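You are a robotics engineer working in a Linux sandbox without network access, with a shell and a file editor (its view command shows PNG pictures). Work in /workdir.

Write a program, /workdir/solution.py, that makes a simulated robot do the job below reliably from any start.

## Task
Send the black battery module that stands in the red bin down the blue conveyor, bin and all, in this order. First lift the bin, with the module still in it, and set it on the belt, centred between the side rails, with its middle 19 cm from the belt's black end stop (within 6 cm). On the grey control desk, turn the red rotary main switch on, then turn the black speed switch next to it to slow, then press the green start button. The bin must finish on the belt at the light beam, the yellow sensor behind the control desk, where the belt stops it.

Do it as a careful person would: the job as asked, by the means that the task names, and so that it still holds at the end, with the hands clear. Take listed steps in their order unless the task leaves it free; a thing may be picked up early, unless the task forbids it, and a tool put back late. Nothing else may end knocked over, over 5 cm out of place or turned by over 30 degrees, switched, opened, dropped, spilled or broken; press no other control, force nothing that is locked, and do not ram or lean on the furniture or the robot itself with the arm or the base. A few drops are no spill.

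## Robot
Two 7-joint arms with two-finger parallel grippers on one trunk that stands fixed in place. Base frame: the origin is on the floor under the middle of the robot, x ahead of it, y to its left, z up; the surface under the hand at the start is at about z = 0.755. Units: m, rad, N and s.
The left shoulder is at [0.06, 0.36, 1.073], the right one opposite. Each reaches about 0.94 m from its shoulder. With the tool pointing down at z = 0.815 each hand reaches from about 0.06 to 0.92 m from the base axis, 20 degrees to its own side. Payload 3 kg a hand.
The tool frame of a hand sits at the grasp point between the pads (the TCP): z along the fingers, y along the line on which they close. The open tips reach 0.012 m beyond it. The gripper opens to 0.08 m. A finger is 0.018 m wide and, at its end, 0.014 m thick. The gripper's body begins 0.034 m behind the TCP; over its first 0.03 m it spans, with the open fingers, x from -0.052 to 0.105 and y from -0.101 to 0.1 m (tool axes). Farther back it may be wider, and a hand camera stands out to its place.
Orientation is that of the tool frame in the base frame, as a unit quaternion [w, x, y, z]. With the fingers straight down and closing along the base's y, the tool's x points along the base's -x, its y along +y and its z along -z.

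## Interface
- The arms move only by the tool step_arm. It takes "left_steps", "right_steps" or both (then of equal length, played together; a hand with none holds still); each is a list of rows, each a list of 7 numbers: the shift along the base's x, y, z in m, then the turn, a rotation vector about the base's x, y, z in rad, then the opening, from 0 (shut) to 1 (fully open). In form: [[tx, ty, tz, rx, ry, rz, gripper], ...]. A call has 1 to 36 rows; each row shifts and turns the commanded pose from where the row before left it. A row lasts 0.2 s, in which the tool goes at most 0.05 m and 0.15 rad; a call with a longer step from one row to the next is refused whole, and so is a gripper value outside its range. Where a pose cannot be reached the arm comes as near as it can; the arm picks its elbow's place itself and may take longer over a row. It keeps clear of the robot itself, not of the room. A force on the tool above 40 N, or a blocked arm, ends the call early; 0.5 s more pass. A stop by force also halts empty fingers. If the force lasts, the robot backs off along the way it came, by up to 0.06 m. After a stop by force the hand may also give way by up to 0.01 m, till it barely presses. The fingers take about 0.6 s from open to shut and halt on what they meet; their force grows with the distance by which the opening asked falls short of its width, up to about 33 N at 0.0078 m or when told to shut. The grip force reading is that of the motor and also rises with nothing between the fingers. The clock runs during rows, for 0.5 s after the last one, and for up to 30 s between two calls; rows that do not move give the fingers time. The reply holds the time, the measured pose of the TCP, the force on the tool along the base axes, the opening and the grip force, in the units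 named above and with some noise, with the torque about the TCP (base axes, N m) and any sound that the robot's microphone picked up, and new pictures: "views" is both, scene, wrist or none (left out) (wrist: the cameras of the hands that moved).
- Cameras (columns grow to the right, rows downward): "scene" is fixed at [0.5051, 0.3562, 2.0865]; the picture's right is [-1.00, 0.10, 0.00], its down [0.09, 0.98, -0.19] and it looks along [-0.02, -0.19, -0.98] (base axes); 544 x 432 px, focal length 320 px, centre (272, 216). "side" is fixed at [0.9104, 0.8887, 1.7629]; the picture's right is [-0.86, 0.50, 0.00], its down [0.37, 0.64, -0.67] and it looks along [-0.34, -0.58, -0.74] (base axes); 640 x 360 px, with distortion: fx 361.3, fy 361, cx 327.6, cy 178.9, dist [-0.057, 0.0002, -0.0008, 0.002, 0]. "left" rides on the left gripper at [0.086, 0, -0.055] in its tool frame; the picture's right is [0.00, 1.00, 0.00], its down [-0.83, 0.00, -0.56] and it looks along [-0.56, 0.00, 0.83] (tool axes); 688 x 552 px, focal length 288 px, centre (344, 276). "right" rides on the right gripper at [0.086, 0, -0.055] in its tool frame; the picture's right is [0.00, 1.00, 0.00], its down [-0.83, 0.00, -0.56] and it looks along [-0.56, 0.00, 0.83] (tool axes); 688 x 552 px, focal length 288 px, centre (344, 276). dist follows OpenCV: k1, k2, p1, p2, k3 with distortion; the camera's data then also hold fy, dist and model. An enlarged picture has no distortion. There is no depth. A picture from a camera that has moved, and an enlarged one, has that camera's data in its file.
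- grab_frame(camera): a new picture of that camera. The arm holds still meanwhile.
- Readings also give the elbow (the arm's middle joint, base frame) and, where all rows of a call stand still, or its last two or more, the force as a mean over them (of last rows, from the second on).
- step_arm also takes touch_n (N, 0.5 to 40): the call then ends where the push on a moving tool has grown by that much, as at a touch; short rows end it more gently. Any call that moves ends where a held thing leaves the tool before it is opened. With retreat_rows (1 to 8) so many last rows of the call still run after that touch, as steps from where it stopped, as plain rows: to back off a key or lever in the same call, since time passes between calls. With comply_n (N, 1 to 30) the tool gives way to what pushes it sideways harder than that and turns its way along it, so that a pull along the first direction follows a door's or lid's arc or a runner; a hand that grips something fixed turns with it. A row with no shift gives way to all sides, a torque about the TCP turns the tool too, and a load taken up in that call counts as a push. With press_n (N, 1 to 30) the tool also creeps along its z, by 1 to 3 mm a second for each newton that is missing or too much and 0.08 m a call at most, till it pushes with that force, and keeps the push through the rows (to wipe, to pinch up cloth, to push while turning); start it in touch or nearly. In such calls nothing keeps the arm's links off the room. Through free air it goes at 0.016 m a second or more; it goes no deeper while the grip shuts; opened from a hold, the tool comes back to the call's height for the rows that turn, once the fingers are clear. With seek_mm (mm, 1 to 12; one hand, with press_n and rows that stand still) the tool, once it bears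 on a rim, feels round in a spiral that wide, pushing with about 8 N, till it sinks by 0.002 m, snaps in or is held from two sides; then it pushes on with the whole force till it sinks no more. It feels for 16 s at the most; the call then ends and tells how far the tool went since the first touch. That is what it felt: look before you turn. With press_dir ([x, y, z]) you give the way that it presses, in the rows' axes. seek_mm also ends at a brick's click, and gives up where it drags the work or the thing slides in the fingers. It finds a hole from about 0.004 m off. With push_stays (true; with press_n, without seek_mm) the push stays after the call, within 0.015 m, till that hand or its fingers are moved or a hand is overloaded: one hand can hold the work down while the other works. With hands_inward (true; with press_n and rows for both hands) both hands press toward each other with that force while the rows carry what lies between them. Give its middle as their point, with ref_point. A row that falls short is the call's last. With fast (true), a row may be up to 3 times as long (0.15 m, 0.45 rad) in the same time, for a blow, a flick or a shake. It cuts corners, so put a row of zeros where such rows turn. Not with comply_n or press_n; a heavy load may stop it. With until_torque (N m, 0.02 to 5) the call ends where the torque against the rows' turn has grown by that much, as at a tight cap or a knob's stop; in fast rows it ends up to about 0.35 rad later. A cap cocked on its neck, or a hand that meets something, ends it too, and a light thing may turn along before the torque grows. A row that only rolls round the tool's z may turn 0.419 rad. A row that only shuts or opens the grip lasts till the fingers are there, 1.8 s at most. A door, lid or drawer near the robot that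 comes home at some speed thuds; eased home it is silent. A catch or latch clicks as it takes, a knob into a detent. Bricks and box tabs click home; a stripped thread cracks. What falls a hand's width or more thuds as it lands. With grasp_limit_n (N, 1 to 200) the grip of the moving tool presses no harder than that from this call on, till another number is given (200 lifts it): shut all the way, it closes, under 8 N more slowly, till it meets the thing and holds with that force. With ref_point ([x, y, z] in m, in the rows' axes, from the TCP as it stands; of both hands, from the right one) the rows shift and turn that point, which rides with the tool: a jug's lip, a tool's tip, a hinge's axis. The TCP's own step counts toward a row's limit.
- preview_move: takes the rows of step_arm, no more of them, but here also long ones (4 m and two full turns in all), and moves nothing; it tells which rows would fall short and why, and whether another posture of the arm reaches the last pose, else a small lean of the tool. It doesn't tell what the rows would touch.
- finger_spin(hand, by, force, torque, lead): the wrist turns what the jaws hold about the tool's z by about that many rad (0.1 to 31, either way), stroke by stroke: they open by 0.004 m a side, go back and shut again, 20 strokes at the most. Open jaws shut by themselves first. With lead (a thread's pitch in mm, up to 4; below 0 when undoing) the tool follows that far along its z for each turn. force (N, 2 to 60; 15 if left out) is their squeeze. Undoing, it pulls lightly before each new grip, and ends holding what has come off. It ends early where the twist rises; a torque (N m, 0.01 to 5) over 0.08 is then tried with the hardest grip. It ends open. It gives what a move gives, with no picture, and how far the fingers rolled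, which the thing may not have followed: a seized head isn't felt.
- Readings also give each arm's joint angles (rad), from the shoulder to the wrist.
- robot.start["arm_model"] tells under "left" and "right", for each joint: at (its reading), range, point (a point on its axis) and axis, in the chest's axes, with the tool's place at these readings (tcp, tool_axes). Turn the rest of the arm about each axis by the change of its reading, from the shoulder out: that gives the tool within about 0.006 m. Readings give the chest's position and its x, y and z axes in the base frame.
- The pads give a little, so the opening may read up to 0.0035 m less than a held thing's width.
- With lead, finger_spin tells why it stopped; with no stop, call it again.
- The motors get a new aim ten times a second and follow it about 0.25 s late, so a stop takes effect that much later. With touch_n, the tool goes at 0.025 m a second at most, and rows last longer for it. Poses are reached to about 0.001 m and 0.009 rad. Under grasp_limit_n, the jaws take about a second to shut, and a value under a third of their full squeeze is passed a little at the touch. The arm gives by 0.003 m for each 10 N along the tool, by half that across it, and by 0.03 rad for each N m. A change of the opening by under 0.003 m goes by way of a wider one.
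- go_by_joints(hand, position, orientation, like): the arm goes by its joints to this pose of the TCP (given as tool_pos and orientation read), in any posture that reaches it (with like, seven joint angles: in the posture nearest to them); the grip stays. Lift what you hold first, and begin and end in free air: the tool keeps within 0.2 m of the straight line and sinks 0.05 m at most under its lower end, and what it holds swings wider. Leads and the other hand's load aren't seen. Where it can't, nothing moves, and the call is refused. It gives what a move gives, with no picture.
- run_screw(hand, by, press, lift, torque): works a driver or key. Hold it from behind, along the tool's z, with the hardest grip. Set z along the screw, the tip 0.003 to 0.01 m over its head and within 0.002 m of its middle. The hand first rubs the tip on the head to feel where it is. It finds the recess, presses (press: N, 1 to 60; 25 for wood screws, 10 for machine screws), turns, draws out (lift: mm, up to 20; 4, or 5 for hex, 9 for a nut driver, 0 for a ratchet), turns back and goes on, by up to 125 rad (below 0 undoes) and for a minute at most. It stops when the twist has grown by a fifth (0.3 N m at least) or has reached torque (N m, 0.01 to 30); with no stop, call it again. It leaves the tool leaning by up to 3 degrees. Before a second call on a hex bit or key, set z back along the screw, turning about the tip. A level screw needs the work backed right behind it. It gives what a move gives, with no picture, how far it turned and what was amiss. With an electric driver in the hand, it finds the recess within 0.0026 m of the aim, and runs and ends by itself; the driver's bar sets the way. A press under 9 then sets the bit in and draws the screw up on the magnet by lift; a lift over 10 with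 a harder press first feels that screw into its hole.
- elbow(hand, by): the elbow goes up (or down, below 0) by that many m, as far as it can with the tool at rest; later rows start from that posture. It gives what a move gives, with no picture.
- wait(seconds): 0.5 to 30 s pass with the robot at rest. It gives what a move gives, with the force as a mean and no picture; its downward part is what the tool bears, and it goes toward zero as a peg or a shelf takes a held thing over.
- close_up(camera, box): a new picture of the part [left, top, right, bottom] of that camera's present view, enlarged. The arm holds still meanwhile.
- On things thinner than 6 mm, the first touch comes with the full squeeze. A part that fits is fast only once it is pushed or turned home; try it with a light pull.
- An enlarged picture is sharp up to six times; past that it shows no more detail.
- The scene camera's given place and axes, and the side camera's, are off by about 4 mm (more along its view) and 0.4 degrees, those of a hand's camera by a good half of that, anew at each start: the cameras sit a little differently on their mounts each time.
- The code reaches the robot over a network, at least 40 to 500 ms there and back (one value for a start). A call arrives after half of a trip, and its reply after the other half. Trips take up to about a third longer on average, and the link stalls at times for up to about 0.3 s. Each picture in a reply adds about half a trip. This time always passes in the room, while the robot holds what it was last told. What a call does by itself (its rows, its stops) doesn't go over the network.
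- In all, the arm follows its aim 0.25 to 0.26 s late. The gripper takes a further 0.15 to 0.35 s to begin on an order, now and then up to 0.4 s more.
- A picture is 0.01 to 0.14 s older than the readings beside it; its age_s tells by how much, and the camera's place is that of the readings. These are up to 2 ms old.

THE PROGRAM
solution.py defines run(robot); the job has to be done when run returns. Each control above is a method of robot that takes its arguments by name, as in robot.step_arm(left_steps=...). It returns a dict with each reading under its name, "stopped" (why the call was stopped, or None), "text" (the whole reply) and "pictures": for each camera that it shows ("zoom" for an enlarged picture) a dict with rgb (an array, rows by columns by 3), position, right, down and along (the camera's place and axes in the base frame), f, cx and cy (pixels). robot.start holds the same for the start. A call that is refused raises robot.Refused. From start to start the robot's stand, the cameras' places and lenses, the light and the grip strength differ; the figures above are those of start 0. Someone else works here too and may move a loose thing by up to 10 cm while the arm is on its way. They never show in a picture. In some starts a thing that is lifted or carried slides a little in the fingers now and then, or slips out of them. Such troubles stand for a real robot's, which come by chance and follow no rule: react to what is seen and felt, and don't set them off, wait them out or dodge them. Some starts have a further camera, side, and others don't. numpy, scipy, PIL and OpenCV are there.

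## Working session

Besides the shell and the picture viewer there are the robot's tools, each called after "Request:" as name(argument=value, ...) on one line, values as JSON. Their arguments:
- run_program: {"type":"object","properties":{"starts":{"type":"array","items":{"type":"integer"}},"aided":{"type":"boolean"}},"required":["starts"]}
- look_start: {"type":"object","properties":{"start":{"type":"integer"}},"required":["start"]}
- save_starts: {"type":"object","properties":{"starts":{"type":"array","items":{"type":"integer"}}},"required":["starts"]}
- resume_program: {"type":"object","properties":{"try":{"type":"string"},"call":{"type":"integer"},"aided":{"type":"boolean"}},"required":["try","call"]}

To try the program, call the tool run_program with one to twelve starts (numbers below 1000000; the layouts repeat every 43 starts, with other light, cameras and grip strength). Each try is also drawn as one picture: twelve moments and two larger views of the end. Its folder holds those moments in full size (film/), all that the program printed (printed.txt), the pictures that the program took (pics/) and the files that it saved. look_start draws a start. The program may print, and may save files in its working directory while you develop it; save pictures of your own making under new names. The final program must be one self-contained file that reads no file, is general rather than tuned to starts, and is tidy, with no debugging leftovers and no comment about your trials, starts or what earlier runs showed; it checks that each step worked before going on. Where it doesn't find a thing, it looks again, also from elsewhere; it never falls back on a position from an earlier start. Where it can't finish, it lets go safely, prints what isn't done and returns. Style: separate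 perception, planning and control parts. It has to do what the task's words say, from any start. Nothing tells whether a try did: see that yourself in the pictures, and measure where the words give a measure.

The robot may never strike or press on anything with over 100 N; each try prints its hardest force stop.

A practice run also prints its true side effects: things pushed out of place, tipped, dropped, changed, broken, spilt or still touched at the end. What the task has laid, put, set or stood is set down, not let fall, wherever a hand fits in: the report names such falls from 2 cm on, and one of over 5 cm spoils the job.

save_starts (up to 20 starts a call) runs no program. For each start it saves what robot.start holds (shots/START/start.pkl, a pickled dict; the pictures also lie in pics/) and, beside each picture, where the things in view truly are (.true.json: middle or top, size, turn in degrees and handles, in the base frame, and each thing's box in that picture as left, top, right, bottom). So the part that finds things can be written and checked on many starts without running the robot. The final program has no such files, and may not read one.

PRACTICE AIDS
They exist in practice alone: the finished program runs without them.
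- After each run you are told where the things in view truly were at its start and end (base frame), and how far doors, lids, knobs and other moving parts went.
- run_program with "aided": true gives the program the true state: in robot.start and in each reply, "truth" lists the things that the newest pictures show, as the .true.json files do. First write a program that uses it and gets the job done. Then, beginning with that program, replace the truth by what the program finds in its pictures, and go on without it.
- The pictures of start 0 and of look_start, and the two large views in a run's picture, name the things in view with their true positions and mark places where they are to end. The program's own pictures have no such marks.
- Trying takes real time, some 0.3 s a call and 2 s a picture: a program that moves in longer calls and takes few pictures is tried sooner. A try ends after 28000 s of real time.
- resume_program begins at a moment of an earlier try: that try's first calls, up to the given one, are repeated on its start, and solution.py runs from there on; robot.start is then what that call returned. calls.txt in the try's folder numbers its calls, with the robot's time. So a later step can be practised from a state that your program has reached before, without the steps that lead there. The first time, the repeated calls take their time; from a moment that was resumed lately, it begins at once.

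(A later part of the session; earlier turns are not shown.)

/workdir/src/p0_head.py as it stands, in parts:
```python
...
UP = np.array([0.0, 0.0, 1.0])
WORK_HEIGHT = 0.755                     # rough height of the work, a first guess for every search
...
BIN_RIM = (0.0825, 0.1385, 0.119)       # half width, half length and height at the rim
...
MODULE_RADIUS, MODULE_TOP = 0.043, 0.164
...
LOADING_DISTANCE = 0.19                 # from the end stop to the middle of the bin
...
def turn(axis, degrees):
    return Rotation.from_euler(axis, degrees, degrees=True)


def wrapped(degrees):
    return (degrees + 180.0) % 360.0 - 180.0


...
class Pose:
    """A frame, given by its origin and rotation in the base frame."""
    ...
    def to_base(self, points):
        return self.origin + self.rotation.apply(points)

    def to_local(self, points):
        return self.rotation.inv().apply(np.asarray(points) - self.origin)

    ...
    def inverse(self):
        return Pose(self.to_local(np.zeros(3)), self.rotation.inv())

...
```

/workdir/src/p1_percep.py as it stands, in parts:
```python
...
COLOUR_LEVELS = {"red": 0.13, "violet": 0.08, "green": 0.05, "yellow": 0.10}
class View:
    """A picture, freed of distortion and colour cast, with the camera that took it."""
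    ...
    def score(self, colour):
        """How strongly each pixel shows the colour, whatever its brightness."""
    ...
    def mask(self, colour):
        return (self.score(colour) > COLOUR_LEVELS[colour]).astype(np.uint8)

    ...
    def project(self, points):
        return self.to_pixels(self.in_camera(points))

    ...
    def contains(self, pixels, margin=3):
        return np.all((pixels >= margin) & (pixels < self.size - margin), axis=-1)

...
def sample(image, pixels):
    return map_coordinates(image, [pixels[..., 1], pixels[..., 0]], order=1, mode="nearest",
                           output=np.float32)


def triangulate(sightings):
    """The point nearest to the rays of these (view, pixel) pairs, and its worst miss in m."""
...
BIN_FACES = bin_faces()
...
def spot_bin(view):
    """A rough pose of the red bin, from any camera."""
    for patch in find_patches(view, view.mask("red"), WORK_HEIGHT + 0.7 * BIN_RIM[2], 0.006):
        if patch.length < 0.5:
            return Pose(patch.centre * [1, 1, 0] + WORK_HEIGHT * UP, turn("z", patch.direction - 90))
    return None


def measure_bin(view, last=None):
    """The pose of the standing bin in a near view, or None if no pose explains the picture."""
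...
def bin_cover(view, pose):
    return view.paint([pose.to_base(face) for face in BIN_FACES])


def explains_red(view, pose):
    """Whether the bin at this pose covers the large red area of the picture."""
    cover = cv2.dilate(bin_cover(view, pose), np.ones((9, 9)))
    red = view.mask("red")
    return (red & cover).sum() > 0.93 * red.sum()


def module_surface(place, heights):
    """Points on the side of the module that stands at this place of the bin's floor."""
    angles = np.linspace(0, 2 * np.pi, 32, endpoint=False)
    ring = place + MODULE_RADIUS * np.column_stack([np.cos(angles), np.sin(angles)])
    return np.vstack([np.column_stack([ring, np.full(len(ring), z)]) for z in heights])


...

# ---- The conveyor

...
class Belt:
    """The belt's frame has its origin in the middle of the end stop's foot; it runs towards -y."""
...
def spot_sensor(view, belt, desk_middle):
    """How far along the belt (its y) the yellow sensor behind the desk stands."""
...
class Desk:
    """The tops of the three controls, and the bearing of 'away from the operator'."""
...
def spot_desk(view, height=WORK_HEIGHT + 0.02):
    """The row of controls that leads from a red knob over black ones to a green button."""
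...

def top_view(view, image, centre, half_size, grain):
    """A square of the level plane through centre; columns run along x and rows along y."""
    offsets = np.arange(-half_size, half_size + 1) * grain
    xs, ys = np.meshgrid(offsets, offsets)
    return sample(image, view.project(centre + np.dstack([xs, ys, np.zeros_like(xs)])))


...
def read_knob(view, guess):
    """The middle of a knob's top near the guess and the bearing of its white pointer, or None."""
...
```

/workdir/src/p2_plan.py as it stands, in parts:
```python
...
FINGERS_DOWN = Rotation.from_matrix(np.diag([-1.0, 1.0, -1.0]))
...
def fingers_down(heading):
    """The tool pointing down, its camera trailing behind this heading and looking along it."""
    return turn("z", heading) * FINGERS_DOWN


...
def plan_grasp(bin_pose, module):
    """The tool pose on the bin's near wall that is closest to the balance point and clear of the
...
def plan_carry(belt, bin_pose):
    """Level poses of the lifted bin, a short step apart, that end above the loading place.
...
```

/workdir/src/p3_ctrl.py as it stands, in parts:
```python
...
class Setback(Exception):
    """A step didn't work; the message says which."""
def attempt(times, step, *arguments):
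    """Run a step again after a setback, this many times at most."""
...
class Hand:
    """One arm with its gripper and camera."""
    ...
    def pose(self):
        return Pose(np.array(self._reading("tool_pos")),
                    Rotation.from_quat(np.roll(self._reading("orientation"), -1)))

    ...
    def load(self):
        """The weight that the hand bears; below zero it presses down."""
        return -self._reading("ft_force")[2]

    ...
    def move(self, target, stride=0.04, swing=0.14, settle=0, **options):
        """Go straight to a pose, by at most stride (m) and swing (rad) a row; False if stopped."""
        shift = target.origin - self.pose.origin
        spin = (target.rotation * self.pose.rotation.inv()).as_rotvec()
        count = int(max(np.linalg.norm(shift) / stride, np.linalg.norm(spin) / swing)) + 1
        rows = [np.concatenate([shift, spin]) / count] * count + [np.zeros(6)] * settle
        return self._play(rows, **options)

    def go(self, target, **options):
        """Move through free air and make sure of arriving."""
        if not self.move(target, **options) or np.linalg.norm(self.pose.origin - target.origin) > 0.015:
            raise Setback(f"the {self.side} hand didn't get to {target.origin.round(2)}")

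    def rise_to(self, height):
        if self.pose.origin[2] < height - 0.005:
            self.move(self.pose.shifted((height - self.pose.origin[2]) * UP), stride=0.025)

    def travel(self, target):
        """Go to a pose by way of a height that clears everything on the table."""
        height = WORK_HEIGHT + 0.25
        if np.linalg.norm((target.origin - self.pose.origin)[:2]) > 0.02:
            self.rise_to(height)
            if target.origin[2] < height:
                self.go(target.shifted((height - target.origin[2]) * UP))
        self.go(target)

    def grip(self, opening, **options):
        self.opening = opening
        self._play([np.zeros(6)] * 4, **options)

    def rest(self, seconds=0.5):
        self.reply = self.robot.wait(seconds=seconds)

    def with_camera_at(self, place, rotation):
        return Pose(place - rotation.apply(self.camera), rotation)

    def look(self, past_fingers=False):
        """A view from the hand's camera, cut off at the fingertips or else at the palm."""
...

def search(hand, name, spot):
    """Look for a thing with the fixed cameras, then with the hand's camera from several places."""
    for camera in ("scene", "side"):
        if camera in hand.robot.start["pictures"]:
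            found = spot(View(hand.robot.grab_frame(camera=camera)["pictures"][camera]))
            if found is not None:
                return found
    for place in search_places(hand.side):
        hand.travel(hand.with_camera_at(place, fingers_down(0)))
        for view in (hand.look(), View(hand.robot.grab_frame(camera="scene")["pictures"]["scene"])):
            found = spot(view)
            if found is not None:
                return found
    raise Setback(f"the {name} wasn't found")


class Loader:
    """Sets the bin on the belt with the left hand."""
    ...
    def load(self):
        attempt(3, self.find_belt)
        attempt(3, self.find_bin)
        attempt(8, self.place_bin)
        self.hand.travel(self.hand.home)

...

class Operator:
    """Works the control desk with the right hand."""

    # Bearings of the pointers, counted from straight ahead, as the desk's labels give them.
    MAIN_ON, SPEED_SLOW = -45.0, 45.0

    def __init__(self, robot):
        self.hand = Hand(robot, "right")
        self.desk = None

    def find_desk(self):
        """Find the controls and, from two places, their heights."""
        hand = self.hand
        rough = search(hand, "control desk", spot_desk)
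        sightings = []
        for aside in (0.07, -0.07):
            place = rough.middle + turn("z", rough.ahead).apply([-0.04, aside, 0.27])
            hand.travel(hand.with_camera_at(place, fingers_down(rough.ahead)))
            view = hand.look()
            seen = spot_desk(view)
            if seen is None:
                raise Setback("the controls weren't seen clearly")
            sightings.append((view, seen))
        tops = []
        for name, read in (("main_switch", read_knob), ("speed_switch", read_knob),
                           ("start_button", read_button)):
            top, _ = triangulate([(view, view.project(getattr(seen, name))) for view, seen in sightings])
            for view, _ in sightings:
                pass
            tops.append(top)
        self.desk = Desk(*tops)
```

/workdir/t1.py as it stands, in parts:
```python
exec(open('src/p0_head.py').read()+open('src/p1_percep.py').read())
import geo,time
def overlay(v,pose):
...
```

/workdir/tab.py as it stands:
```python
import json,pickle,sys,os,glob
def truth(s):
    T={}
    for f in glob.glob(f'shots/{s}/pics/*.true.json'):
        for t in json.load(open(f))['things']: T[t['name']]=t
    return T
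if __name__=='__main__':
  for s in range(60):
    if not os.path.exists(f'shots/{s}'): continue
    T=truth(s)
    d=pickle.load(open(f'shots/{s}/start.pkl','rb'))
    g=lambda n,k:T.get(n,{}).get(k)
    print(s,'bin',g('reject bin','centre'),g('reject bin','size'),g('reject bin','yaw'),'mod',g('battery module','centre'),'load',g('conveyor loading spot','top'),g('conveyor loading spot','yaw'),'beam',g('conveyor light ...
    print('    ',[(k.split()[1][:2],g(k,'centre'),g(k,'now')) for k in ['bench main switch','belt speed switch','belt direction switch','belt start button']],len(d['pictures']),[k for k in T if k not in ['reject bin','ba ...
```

```bash
cd /workdir; python - <<'EOF'
s=open('src/p3_ctrl.py').read()
a=s.index('class Operator:')
s=s[:a]+'''class Operator:
    """Works the control desk with the right hand."""

    # Bearings of the pointers, counted from straight ahead, as the desk's labels give them.
    MAIN_ON, SPEED_SLOW = -45.0, 45.0
    HOVER = 0.075

    def __init__(self, robot):
        self.hand = Hand(robot, "right")
        self.desk = None

    def find_desk(self):
        """Find the controls and, by looking from two places, their heights."""
        hand = self.hand
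        rough = search(hand, "control desk", spot_desk)
        sightings = []
        for aside in (0.06, -0.06):
            place = rough.middle + turn("z", rough.ahead).apply([-0.04, aside, 0.28])
            hand.travel(hand.with_camera_at(place, fingers_down(rough.ahead)))
            view = hand.look()
            sightings.append((view, spot_desk(view)))
        self.desk = measure_desk(sightings)
        if self.desk is None:
            raise Setback("the controls weren't seen clearly")

    def hover(self, control, heading):
        """Go to the place straight above a control."""
        target = Pose(control + self.HOVER * UP, fingers_down(heading))
        self.hand.travel(target, target.origin[2])

    def inspect(self, control, heading, read):
        """Read a control with the camera straight above it."""
        hand = self.hand
        target = hand.with_camera_at(control + (self.HOVER - hand.camera[2]) * UP, fingers_down(heading))
        hand.travel(target, target.origin[2])
        reading = read(hand.look(), control)
        if reading is None:
            raise Setback("a control wasn't recognised from above")
        return reading

    def turn_switch(self, name, wanted):
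        hand, ahead = self.hand, self.desk.ahead
        knob = getattr(self.desk, name)
        (first, _), (second, pointer) = (self.inspect(knob, ahead + by, read_knob)
                                         for by in (wanted, -wanted))
        knob = centre_of_turn(first, second, -2 * wanted)
        missing = wrapped(ahead + wanted - pointer)
        if abs(missing) < 12:
            return
        heading = ahead + wrapped(2 * (pointer - ahead)) / 2
        hand.grip(0.3)
        self.hover(knob, heading)
        try:
            hand.go(Pose(knob + 0.025 * UP, fingers_down(heading)), stride=0.02)
            hand.move(Pose(knob - 0.02 * UP, fingers_down(heading)), stride=0.005, touch_n=4)
            if hand.pose.origin[2] > knob[2] + 0.003:
                raise Setback(f"the fingers didn't get down beside the {name.replace('_', ' ')}")
            grasp = np.append(knob[:2], hand.pose.origin[2] + 0.004)
            hand.move(Pose(grasp, fingers_down(heading)))
            hand.grip(0.0, grasp_limit_n=15)
            if not 0.005 < hand.gap < 0.015:
                raise Setback(f"the fingers didn't close on the {name.replace('_', ' ')}")
            hand.move(Pose(grasp, fingers_down(heading + missing)), swing=0.1, settle=2)
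        finally:
            hand.grip(0.3)
            hand.rise_to(knob[2] + self.HOVER)
        _, pointer = self.inspect(knob, ahead + wanted, read_knob)
        if abs(wrapped(ahead + wanted - pointer)) > 12:
            raise Setback(f"the {name.replace('_', ' ')} isn't in its position")

    def press_start(self, force):
        hand, ahead = self.hand, self.desk.ahead
        first, second = (self.inspect(self.desk.start_button, ahead + by, read_button) for by in (45, -45))
        button = centre_of_turn(first, second, -90)
        hand.grip(0.0)
        self.hover(button, ahead)
        hand.go(Pose(button + 0.03 * UP, fingers_down(ahead)), stride=0.02)
        hand.move(Pose(button - 0.004 * UP, fingers_down(ahead)), stride=0.002, touch_n=force)
        hand.rise_to(button[2] + self.HOVER)

    def overlook_belt(self):
        """Draw back to a place from which the camera sees the belt behind the desk."""
        hand, facing = self.hand, turn("z", self.desk.ahead)
        place = self.desk.middle + facing.apply([-0.05, 0.0, 0.42])
        hand.travel(hand.with_camera_at(place, facing * turn("y", -20) * FINGERS_DOWN))

    def clear_away(self):
        self.hand.grip(max(self.hand.opening, 0.3))
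        self.hand.rise_to(WORK_HEIGHT + 0.25)


class Job:
    """The steps of the task in their order."""

    def __init__(self, robot):
        self.robot = robot
        self.loader, self.operator = Loader(robot), Operator(robot)
        self.steps = [("set the bin on the belt", self.loader.load),
                      ("turn the main switch on", self.switch_on),
                      ("turn the speed switch to slow", self.select_slow),
                      ("send the bin to the light beam", self.send)]

    def switch_on(self):
        attempt(3, self.operator.find_desk)
        seen = spot_bin(fixed_view(self.robot, "scene"))
        if seen is None or np.linalg.norm(seen.origin - self.loader.bin.origin) > 0.04:
            self.loader.load()
        attempt(3, self.operator.turn_switch, "main_switch", Operator.MAIN_ON)

    def select_slow(self):
        attempt(3, self.operator.turn_switch, "speed_switch", Operator.SPEED_SLOW)

    def send(self):
        belt, operator = self.loader.belt, self.operator
        operator.overlook_belt()
        beam = search(operator.hand, "light beam", lambda view: spot_sensor(view, belt, operator.desk.middle))
        for force in (8, 12, 16):
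            attempt(3, operator.press_start, force)
            operator.overlook_belt()
            travelled = self.wait_for_bin()
            if travelled < -LOADING_DISTANCE - 0.08:
                break
        else:
            raise Setback("the belt didn't start")
        if abs(travelled - BIN_RIM[1] - beam) > 0.08:
            raise Setback("the bin didn't stop at the light beam")

    def wait_for_bin(self):
        """Watch the bin until it stands still; returns its place along the belt."""
        hand, last = self.operator.hand, np.inf
        for _ in range(20):
            hand.rest(3.0)
            seen = measure_bin(hand.look()) or search(hand, "bin", spot_bin)
            place = self.loader.belt.pose.to_local(seen.origin)[1]
            if abs(place - last) < 0.015:
                return place
            last = place
        raise Setback("the bin didn't come to rest")

    def give_up(self):
        for release in (self.loader.let_go, self.operator.clear_away):
            try:
                release()
            except self.robot.Refused as refusal:
                print(f"A hand couldn't be drawn back: {refusal}")


def run(robot):
    job = Job(robot)
    for index, (_, step) in enumerate(job.steps):
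        try:
            step()
        except (Setback, robot.Refused) as problem:
            job.give_up()
            print(f"Stopped: {problem}. Not done: {'; '.join(name for name, _ in job.steps[index:])}.")
            return
    print("Done: the bin stands on the belt at the light beam.")
'''
s=s.replace('''    def travel(self, target):
        """Go to a pose by way of a height that clears everything on the table."""
        height = WORK_HEIGHT + 0.25
''','''    def travel(self, target, height=WORK_HEIGHT + 0.25):
        """Go to a pose by way of a height that clears what lies between."""
''')
s=s.replace('''            if target.origin[2] < height:
''','''            if target.origin[2] < height - 0.005:
''')
s=s.replace('''def search(hand, name, spot):''','''def fixed_view(robot, camera):
    return View(robot.grab_frame(camera=camera)["pictures"][camera])


def search(hand, name, spot):''')
s=s.replace('''spot(View(hand.robot.grab_frame(camera=camera)["pictures"][camera]))''','''spot(fixed_view(hand.robot, camera))''')
s=s.replace('''View(hand.robot.grab_frame(camera="scene")["pictures"]["scene"])):''','''fixed_view(hand.robot, "scene")):''')
s=s.replace('''        attempt(3, self.find_belt)
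''','''        if self.belt is None:
            attempt(3, self.find_belt)
''')
open('src/p3_ctrl.py','w').write(s)

s=open('src/p1_percep.py').read()
s=s.replace('''    """Whether the bin at this pose covers the large red area of the picture."""
    cover = cv2.dilate(bin_cover(view, pose), np.ones((9, 9)))
    red = view.mask("red")
    return (red & cover).sum() > 0.93 * red.sum()
''','''    """Whether the bin at this pose is largely red and covers the red areas that it touches."""
    cover = bin_cover(view, pose) > 0
    _, labels = cv2.connectedComponents(view.mask("red"))
    red = np.isin(labels, np.unique(labels[cover & (labels > 0)]))
    spilt = red & (cv2.dilate(cover.astype(np.uint8), np.ones((9, 9))) == 0)
    return red.sum() > 0.35 * cover.sum() and spilt.sum() < 0.07 * red.sum()
''')
s=s.replace('''def top_view(''','''def measure_desk(sightings):
    """The tops of the controls in space, from (view, rough desk) pairs seen from apart."""
    if any(desk is None for _, desk in sightings):
        return None
    tops = []
    for name, rise in (("main_switch", 0.01), ("speed_switch", 0.01), ("start_button", 0.002)):
        middle, miss = triangulate([(view, view.project(getattr(desk, name))) for view, desk in sightings])
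        if miss > 0.005:
            return None
        tops.append(middle + rise * UP)
    return Desk(*tops)


def centre_of_turn(first, second, degrees):
    """A thing's true place, from where it seemed to be before and after the camera went round it.

    The error of the camera's mounting turns with the hand, and so drops out.
    """
    spin = turn("z", degrees).as_matrix()[:2, :2]
    error = np.linalg.solve(spin - np.eye(2), (second - first)[:2])
    return first - np.append(error, 0.0)


def top_view(''')
open('src/p1_percep.py','w').write(s)
EOF
cat > src/dev.py <<'EOF'


# DEV LOGGING
_log=open('log.txt','w')
def _L(*a): _log.write(' '.join(str(x) for x in a)+'\n'); _log.flush()
_print=print
def print(*a): _L('##',*a); _print(*a)
_T={}
class _Spy:
    def __init__(s,r): s._r=r; s.start=r.start; s.Refused=r.Refused; s.n=0
    def __getattr__(s,name):
        fn=getattr(s._r,name)
        def call(**k):
            r=fn(**k); s.n+=1
            t=r.get('truth')
            if t:
                t=t.get('things',t) if isinstance(t,dict) else t
                _T.clear(); _T.update({x['name']:x for x in t})
            if name=='grab_frame': _L(s.n,'pic',k['camera']); return r
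            h='right' if 'right_steps' in k else 'left'
            heard=[l for l in r['text'].split('\n') if l.startswith('heard')]
            _L(s.n,name[:4],h[0],'t',r['clock'],'p',r[h+'_tool_pos'],'F',r[h+'_ft_force'],'M',r[h+'_moment'],'gap',r[h+'_finger_gap'],r[h+'_grip_force'],{a:b for a,b in k.items() if 'steps' not in a} or '',(r['stopped'] or '')[:100],*heard)
            return r
        return call
def _fmt(p): return None if p is None else '%s rot %s'%(p.origin.round(4).tolist(),np.degrees(p.rotation.as_rotvec()).round(1).tolist())
def _tb():
    b=_T.get('reject bin'); m=_T.get('battery module')
    return (b and 'TRUE c %s yaw %s tilt %s foot %s'%(b['centre'],b['yaw'],b['tilt'],b['foot_top_z'][0]) or '')+(m and ' mod %s'%m['centre'] or '')
def _wrap(name,fmt,obj=None):
    f=globals()[name] if obj is None else getattr(obj,name)
    def g(*a,**k):
        r=f(*a,**k); _L('   =',name,fmt(r,a)); return r
    if obj is None: globals()[name]=g
    else: setattr(obj,name,g)
def _c(p): return p and 'c %s rot %s foot %.3f'%(p.to_base([0,0,.06]).round(4).tolist(),np.degrees(p.rotation.as_rotvec()).round(1).tolist(),p.to_base(BIN_FACES[0])[:,2].min())
_wrap('measure_bin',lambda r,a:'%s %s'%(_c(r),_tb()))
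_wrap('find_module',lambda r,a:r if r is None else r.round(4))
_wrap('measure_belt',lambda r,a:r and '%s hw %.4f'%(_fmt(r.pose),r.half_width))
_wrap('measure_desk',lambda r,a:r and [x.round(4).tolist() for x in (r.main_switch,r.speed_switch,r.start_button)])
_wrap('read_knob',lambda r,a:r and (r[0].round(4).tolist(),r[1]))
_wrap('centre_of_turn',lambda r,a:r.round(4))
_wrap('spot_sensor',lambda r,a:r)
_wrap('plan_grasp',lambda r,a:r.origin.round(4))
_wrap('watch_hold',lambda r,a:'%s grip-in-bin %s %s'%(_c(a[0].hand.pose*r),r.inverse().origin.round(4).tolist(),_tb()),Loader)
_run=run
def run(robot): _run(_Spy(robot))
EOF
cat > mk.sh <<'EOF'
#!/bin/bash
cd /workdir
cat src/p0_head.py src/p1_percep.py src/p2_plan.py src/p3_ctrl.py > solution.py
[ "$1" = dev ] && cat src/dev.py $2 >> solution.py
python -c "import ast;ast.parse(open('solution.py').read())"
EOF
chmod +x mk.sh; ./mk.sh dev; python t3.py | grep -E "left|right"; python - <<'EOF'
exec(open('/workdir/src/p0_head.py').read()+open('/workdir/src/p1_percep.py').read()+open('/workdir/src/p2_plan.py').read())
B=Pose(np.array([.58,.6,.771]),Rotation.identity())
for m in ([0,.07],[-.039,.094],[.039,.07],[0,0],[0,-.07]): print(m,plan_grasp(B,np.array(m)).origin.round(4))
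belt=Belt(Pose(np.array([.835,.37,.76]),Rotation.identity()),.115)
print([p.origin.round(3).tolist() for p in plan_carry(belt,B)])
EOF
```

```text
('left', 'belt') 39 mean [12.2  6.2  0. ] sd [ 4.4 14.2  0.2] max [22.  40.6  0.6] [53 32 10] 
('left', 'bin') 44 mean [22.7 -6.2 -8.9] sd [ 8.2 65.7 20.6] max [ 47.  174.3  56.3] [15 24 24] 
('left', 'binang') 37 mean [-0.7  0.1 -0.9] sd [0.8 0.9 0.4] max [2.  2.5 1.8] [30 52 21] 
('left', 'binfit') 37 mean [-0.6 -1.8  0.5] sd [3.2 2.2 3.3] max [7.3 6.7 6.6] [52  4 52] 
('left', 'desk') 5 mean [18.6  9.1  9.3] sd [12.8  3.3  3.1] max [35.7 13.5 12.6] [45 33 45] 
('left', 'mod') 18 mean [25.5 25.5  0. ] sd [6.4 0.  0. ] max [37.5 25.5  0. ] [0 0 0] 
('left', 'sensor') 11 mean [24.7  0.   0. ] sd [125.1   0.    0. ] max [261.6   0.    0. ] [52  6  6] 
('right', 'belt') 4 mean [   16.  -1050.4    89.8] sd [  1.5  29.6 155.7] max [  16.9 1077.2  180. ] [32 32 46] 
('right', 'desk') 60 mean [6.2 4.3 8.2] sd [2.4 1.8 2.5] max [11.2  7.7 14.9] [46 40 59] []
('right', 'main') 27 mean [-0.2  0.4 -3.4] sd [2.2 1.7 1.9] max [5.  4.5 7. ] [34  1 28] 
('right', 'sensor') 52 mean [-20.9   0.    0. ] sd [3.4 0.  0. ] max [31.6  0.   0. ] [15  0  0] [8, 13, 14, 18, 24, 30, 45, 47]
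('right', 'speed') 59 mean [-0.6  0.4  4. ] sd [2.2 2.  3. ] max [ 5.  4. 11.] [34  1  2] [12]
[0, 0.07] [0.4955 0.626  0.858 ]
[-0.039, 0.094] [0.4955 0.64   0.858 ]
[0.039, 0.07] [0.4955 0.644  0.858 ]
[0, 0] [0.4955 0.556  0.858 ]
[0, -0.07] [0.4955 0.616  0.858 ]
[[0.58, 0.6, 0.8], [0.631, 0.6, 0.8], [0.682, 0.6, 0.8], [0.734, 0.6, 0.8], [0.785, 0.6, 0.8], [0.785, 0.56, 0.8], [0.802, 0.515, 0.8], [0.82, 0.47, 0.8], [0.828, 0.435, 0.8], [0.835, 0.4, 0.8], [0.835, 0.345, 0.8], [0.835, 0.29, 0.8], [0.835, 0.235, 0.8], [0.835, 0.18, 0.8], [0.835, 0.18, 0.8]]
```

```bash
cd /workdir; python - <<'EOF'
s=open('src/p1_percep.py').read()
a=s.index('def module_surface'); b=s.index('# ---- The conveyor')
s=s[:a]+'''def module_rings(place, heights, radius=MODULE_RADIUS):
    """Rings of points round the module that stands at this place of the bin's floor."""
    angles = np.linspace(0, 2 * np.pi, 32, endpoint=False)
    ring = place + radius * np.column_stack([np.cos(angles), np.sin(angles)])
    return np.vstack([np.column_stack([ring, np.full(len(ring), z)]) for z in heights])


def find_module(view, bin_pose):
    """Where the module stands on the bin's floor, by its round lid; None if no lid is seen."""
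    not_red = np.clip(2 - view.score("red") / COLOUR_LEVELS["red"], 0, 1)
    dark = view.grey < 0.6 * np.median(view.grey)
    evidence = np.where(bin_cover(view, bin_pose), not_red, dark).astype(np.float32)
    lid = np.vstack([module_rings(0, [MODULE_TOP], share * MODULE_RADIUS) for share in (0.5, 0.8, 0.96)])
    around = np.vstack([module_rings(0, [MODULE_TOP], share * MODULE_RADIUS) for share in (1.04, 1.2)])

    def share_on_module(points, places):
        moved = points + np.pad(places, ((0, 0), (0, 1)))[:, None]
        pixels = view.project(bin_pose.to_base(moved.reshape(-1, 3)))
        return (sample(evidence, pixels) * view.contains(pixels)).reshape(len(places), -1).mean(axis=1)

    room = np.subtract(BIN_RIM[:2], MODULE_RADIUS)
    best, span = np.zeros(2), room
    for step in (0.005, 0.001):
        xs, ys = np.meshgrid(*(np.arange(-half, half + step / 2, step) for half in span))
        places = np.clip(best + np.column_stack([xs.ravel(), ys.ravel()]), -room, room)
        inside, outside = share_on_module(lid, places), share_on_module(around, places)
        index = np.argmax(inside - 0.5 * outside)
        best, span = places[index], (step, step)
    return best if inside[index] > 0.8 and outside[index] < 0.7 else None


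'''+s[b:]
open('src/p1_percep.py','w').write(s)
s=open('src/p2_plan.py').read()
s=s.replace('module_surface(','module_rings(')
open('src/p2_plan.py','w').write(s)
EOF
python t3.py | grep -E "mod"; cat > t4.py <<'EOF'
from t1 import *
for f,y in [(f'runs/004_start0/v{i}.pkl',0.6) for i in (1,2,3)]+[('runs/013_start0/pics/003_left.png',0.6),('runs/013_start5/pics/003_left.png',0.65),('runs/013_start5/pics/023_left.png',0.65)]:
    v=View(geo.load(f),470); t=time.time(); b=measure_bin(v); m=b and find_module(v,b)
    print(f,b and (b.origin.round(4),np.degrees(b.rotation.as_rotvec()).round(1)),m,round(time.time()-t,2))
for i in (7,8):
    v=View(geo.load(f'runs/004_start0/v{i}.pkl'),335); d=spot_desk(v); print(d)
    for y in (-.54,-.47,-.395): t=time.time();print(read_knob(v,np.array([.507,y+.003,.783])),round(time.time()-t,2))
EOF
python t4.py; ./mk.sh dev
```

```text
('left', 'mod') 36 mean [-8.6 -9.7  0. ] sd [ 4.3 10.1  0. ] max [23.5 49.5  0. ] [ 0 54  0] 
runs/004_start0/v1.pkl (array([0.5829, 0.5982, 0.7683]), array([-0. , -2.1,  0.2])) [-0.0025  0.0665] 0.07
runs/004_start0/v2.pkl (array([0.5769, 0.6236, 0.7707]), array([  -0.4,   -0.2, -179.9])) [-0.0025 -0.0395] 0.07
runs/004_start0/v3.pkl (array([0.5807, 0.5984, 0.7685]), array([-0.7, -0.2,  0.2])) [0.0015 0.0455] 0.07
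runs/013_start0/pics/003_left.png (array([0.5811, 0.6006, 0.7683]), array([-0.1, -1.2,  0.4])) [-0.0035  0.0655] 0.07
runs/013_start5/pics/003_left.png (array([0.5771, 0.6563, 0.7771]), array([-0.1, -0.5,  0.1])) [-0.0035  0.0695] 0.07
runs/013_start5/pics/023_left.png (array([0.5876, 0.6475, 0.7707]), array([-0.9, -5.7, -2.6])) [0.0015 0.0685] 0.07
Desk(main_switch=array([ 0.50079209, -0.53487974,  0.775     ]), speed_switch=array([ 0.50404251, -0.46983418,  0.775     ]), start_button=array([ 0.50172925, -0.27377361,  0.775     ]))
None 0.22
(array([ 0.5045, -0.47  ,  0.783 ]), -41.0) 0.21
(array([ 0.5055, -0.396 ,  0.783 ]), -40.0) 0.21
Desk(main_switch=array([ 0.50487548, -0.53977931,  0.775     ]), speed_switch=array([ 0.50533503, -0.47096318,  0.775     ]), start_button=array([ 0.50602919, -0.2929073 ,  0.775     ]))
(array([ 0.5045, -0.5395,  0.783 ]), 42.0) 0.21
(array([ 0.505 , -0.4705,  0.783 ]), -45.0) 0.21
(array([ 0.505 , -0.3965,  0.783 ]), -42.0) 0.21
```

```bash
cd /workdir; cat > t5.py <<'EOF'
from t1 import *
ims=[]
for f in ['runs/004_start0/v1.pkl','runs/004_start0/v2.pkl','runs/013_start5/pics/023_left.png']:
    v=View(geo.load(f),470); b=measure_bin(v); m=find_module(v,b); im=overlay(v,b)
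    for p in v.project(b.to_base(module_rings(m,[MODULE_TOP]))): cv2.circle(im,tuple(np.round(p).astype(int)),1,(255,255,0),-1)
    ims.append(im[:,100:600])
ks=[]
for i in (7,8):
    v=View(geo.load(f'runs/004_start0/v{i}.pkl'),335)
    for y in (-.54,-.47,-.395): ks.append(cv2.cvtColor(cv2.resize(top_view(v,v.rgb.min(2),np.array([.505,y,.783]),62,.0005),(250,250)).astype(np.uint8),cv2.COLOR_GRAY2BGR))
cv2.imwrite('pics/g.png',np.vstack([np.hstack(ims),np.hstack(ks)]))
EOF
python t5.py
```

```text
(no output)
```

View /workdir/pics/g.png

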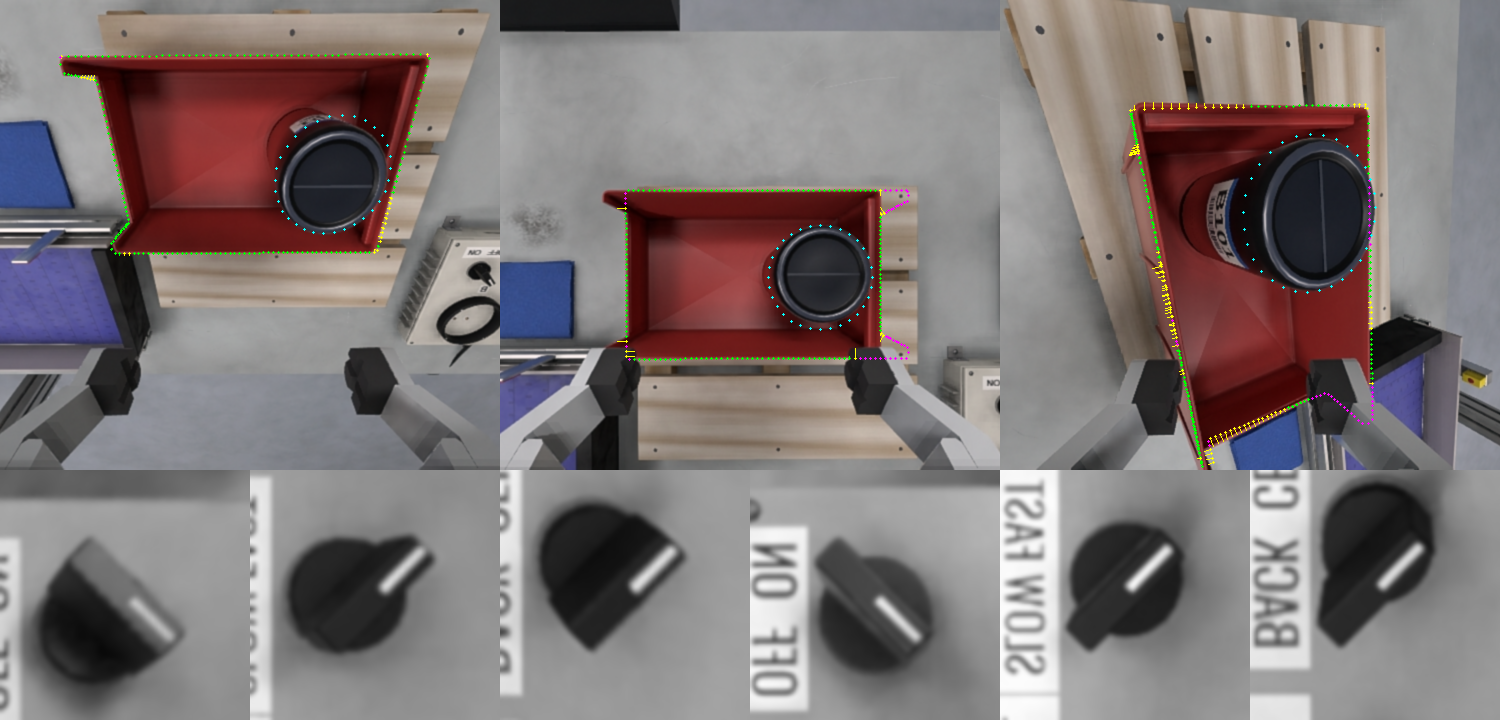

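```bash
cd /workdir; cat > t5.py <<'EOF'
from t1 import *
ims=[]
for f in ['runs/013_start5/pics/023_left.png','runs/013_start5/pics/052_left.png','runs/013_start0/pics/013_left.png']:
    v=View(geo.load(f),510); s=v.score('red')
    im=np.zeros(s.shape+(3,),np.uint8); im[s>0.04]=(120,0,0); im[s>0.07]=(0,160,0); im[s>0.10]=(0,220,220); im[s>0.13]=(0,0,160); im[s>0.2]=(0,0,255)
    ims.append(cv2.resize(im,None,fx=.7,fy=.7,interpolation=cv2.INTER_NEAREST))
cv2.imwrite('pics/g.png',np.hstack(ims))
EOF
python t5.py
```

```text
Traceback (most recent call last):
  File "/workdir/t5.py", line 4, in <module>
    v=View(geo.load(f),510); s=v.score('red')
           ~~~~~~~~^^^
  File "/workdir/geo.py", line 4, in load
    p=json.load(open(f[:-4]+'.json')); p={k:(np.array(v) if isinstance(v,list) else v) for k,v in p.items()}; p['rgb']=cv2.imread(f)[:,:,::-1].copy(); return p
                ~~~~^^^^^^^^^^^^^^^^
FileNotFoundError: [Errno 2] No such file or directory: 'runs/013_start0/pics/013_left.json'
```

View /workdir/pics/g.png

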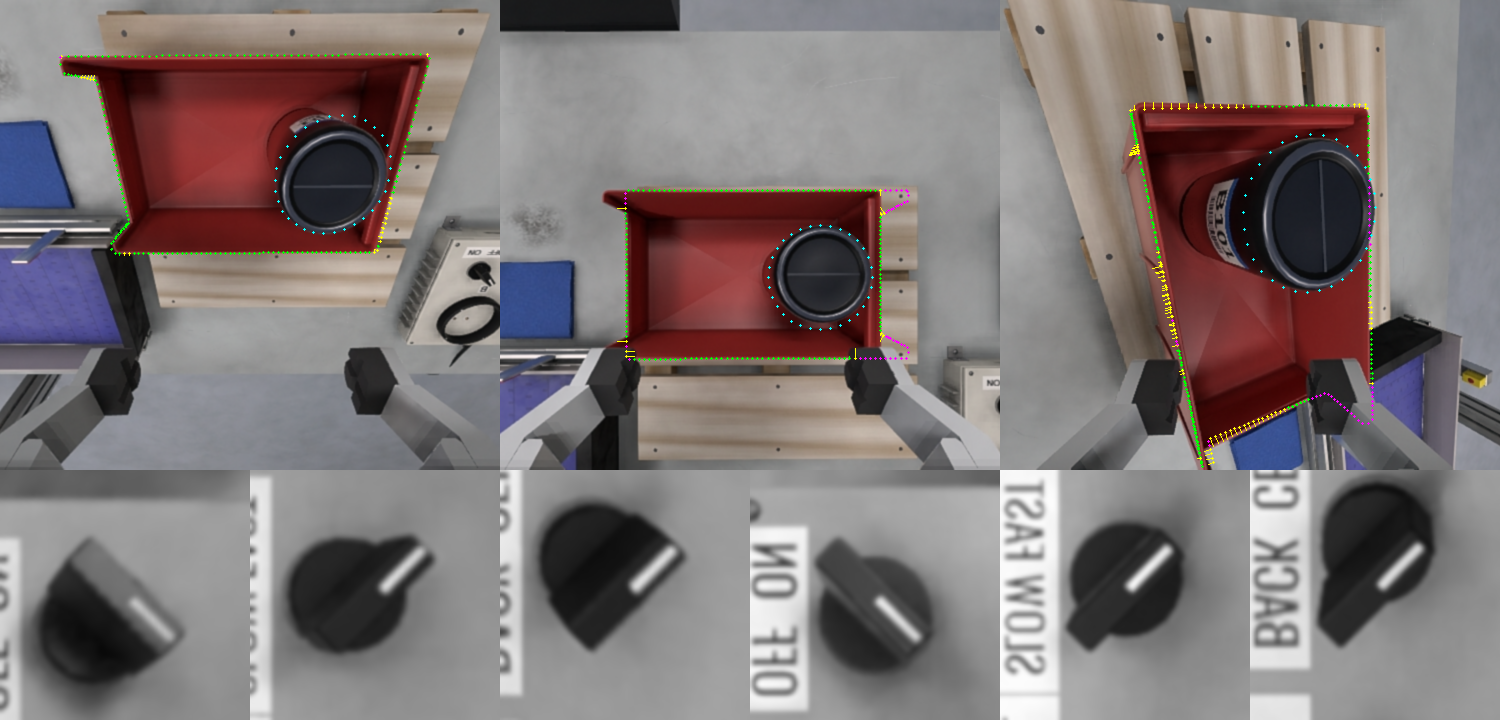

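```bash
cd /workdir; f=$(ls runs/013_start0/pics/*_left.png | sed -n 3p); sed -i "s#runs/013_start0/pics/013_left.png#$f#" t5.py; python t5.py && echo ok
```

```text
ok
```

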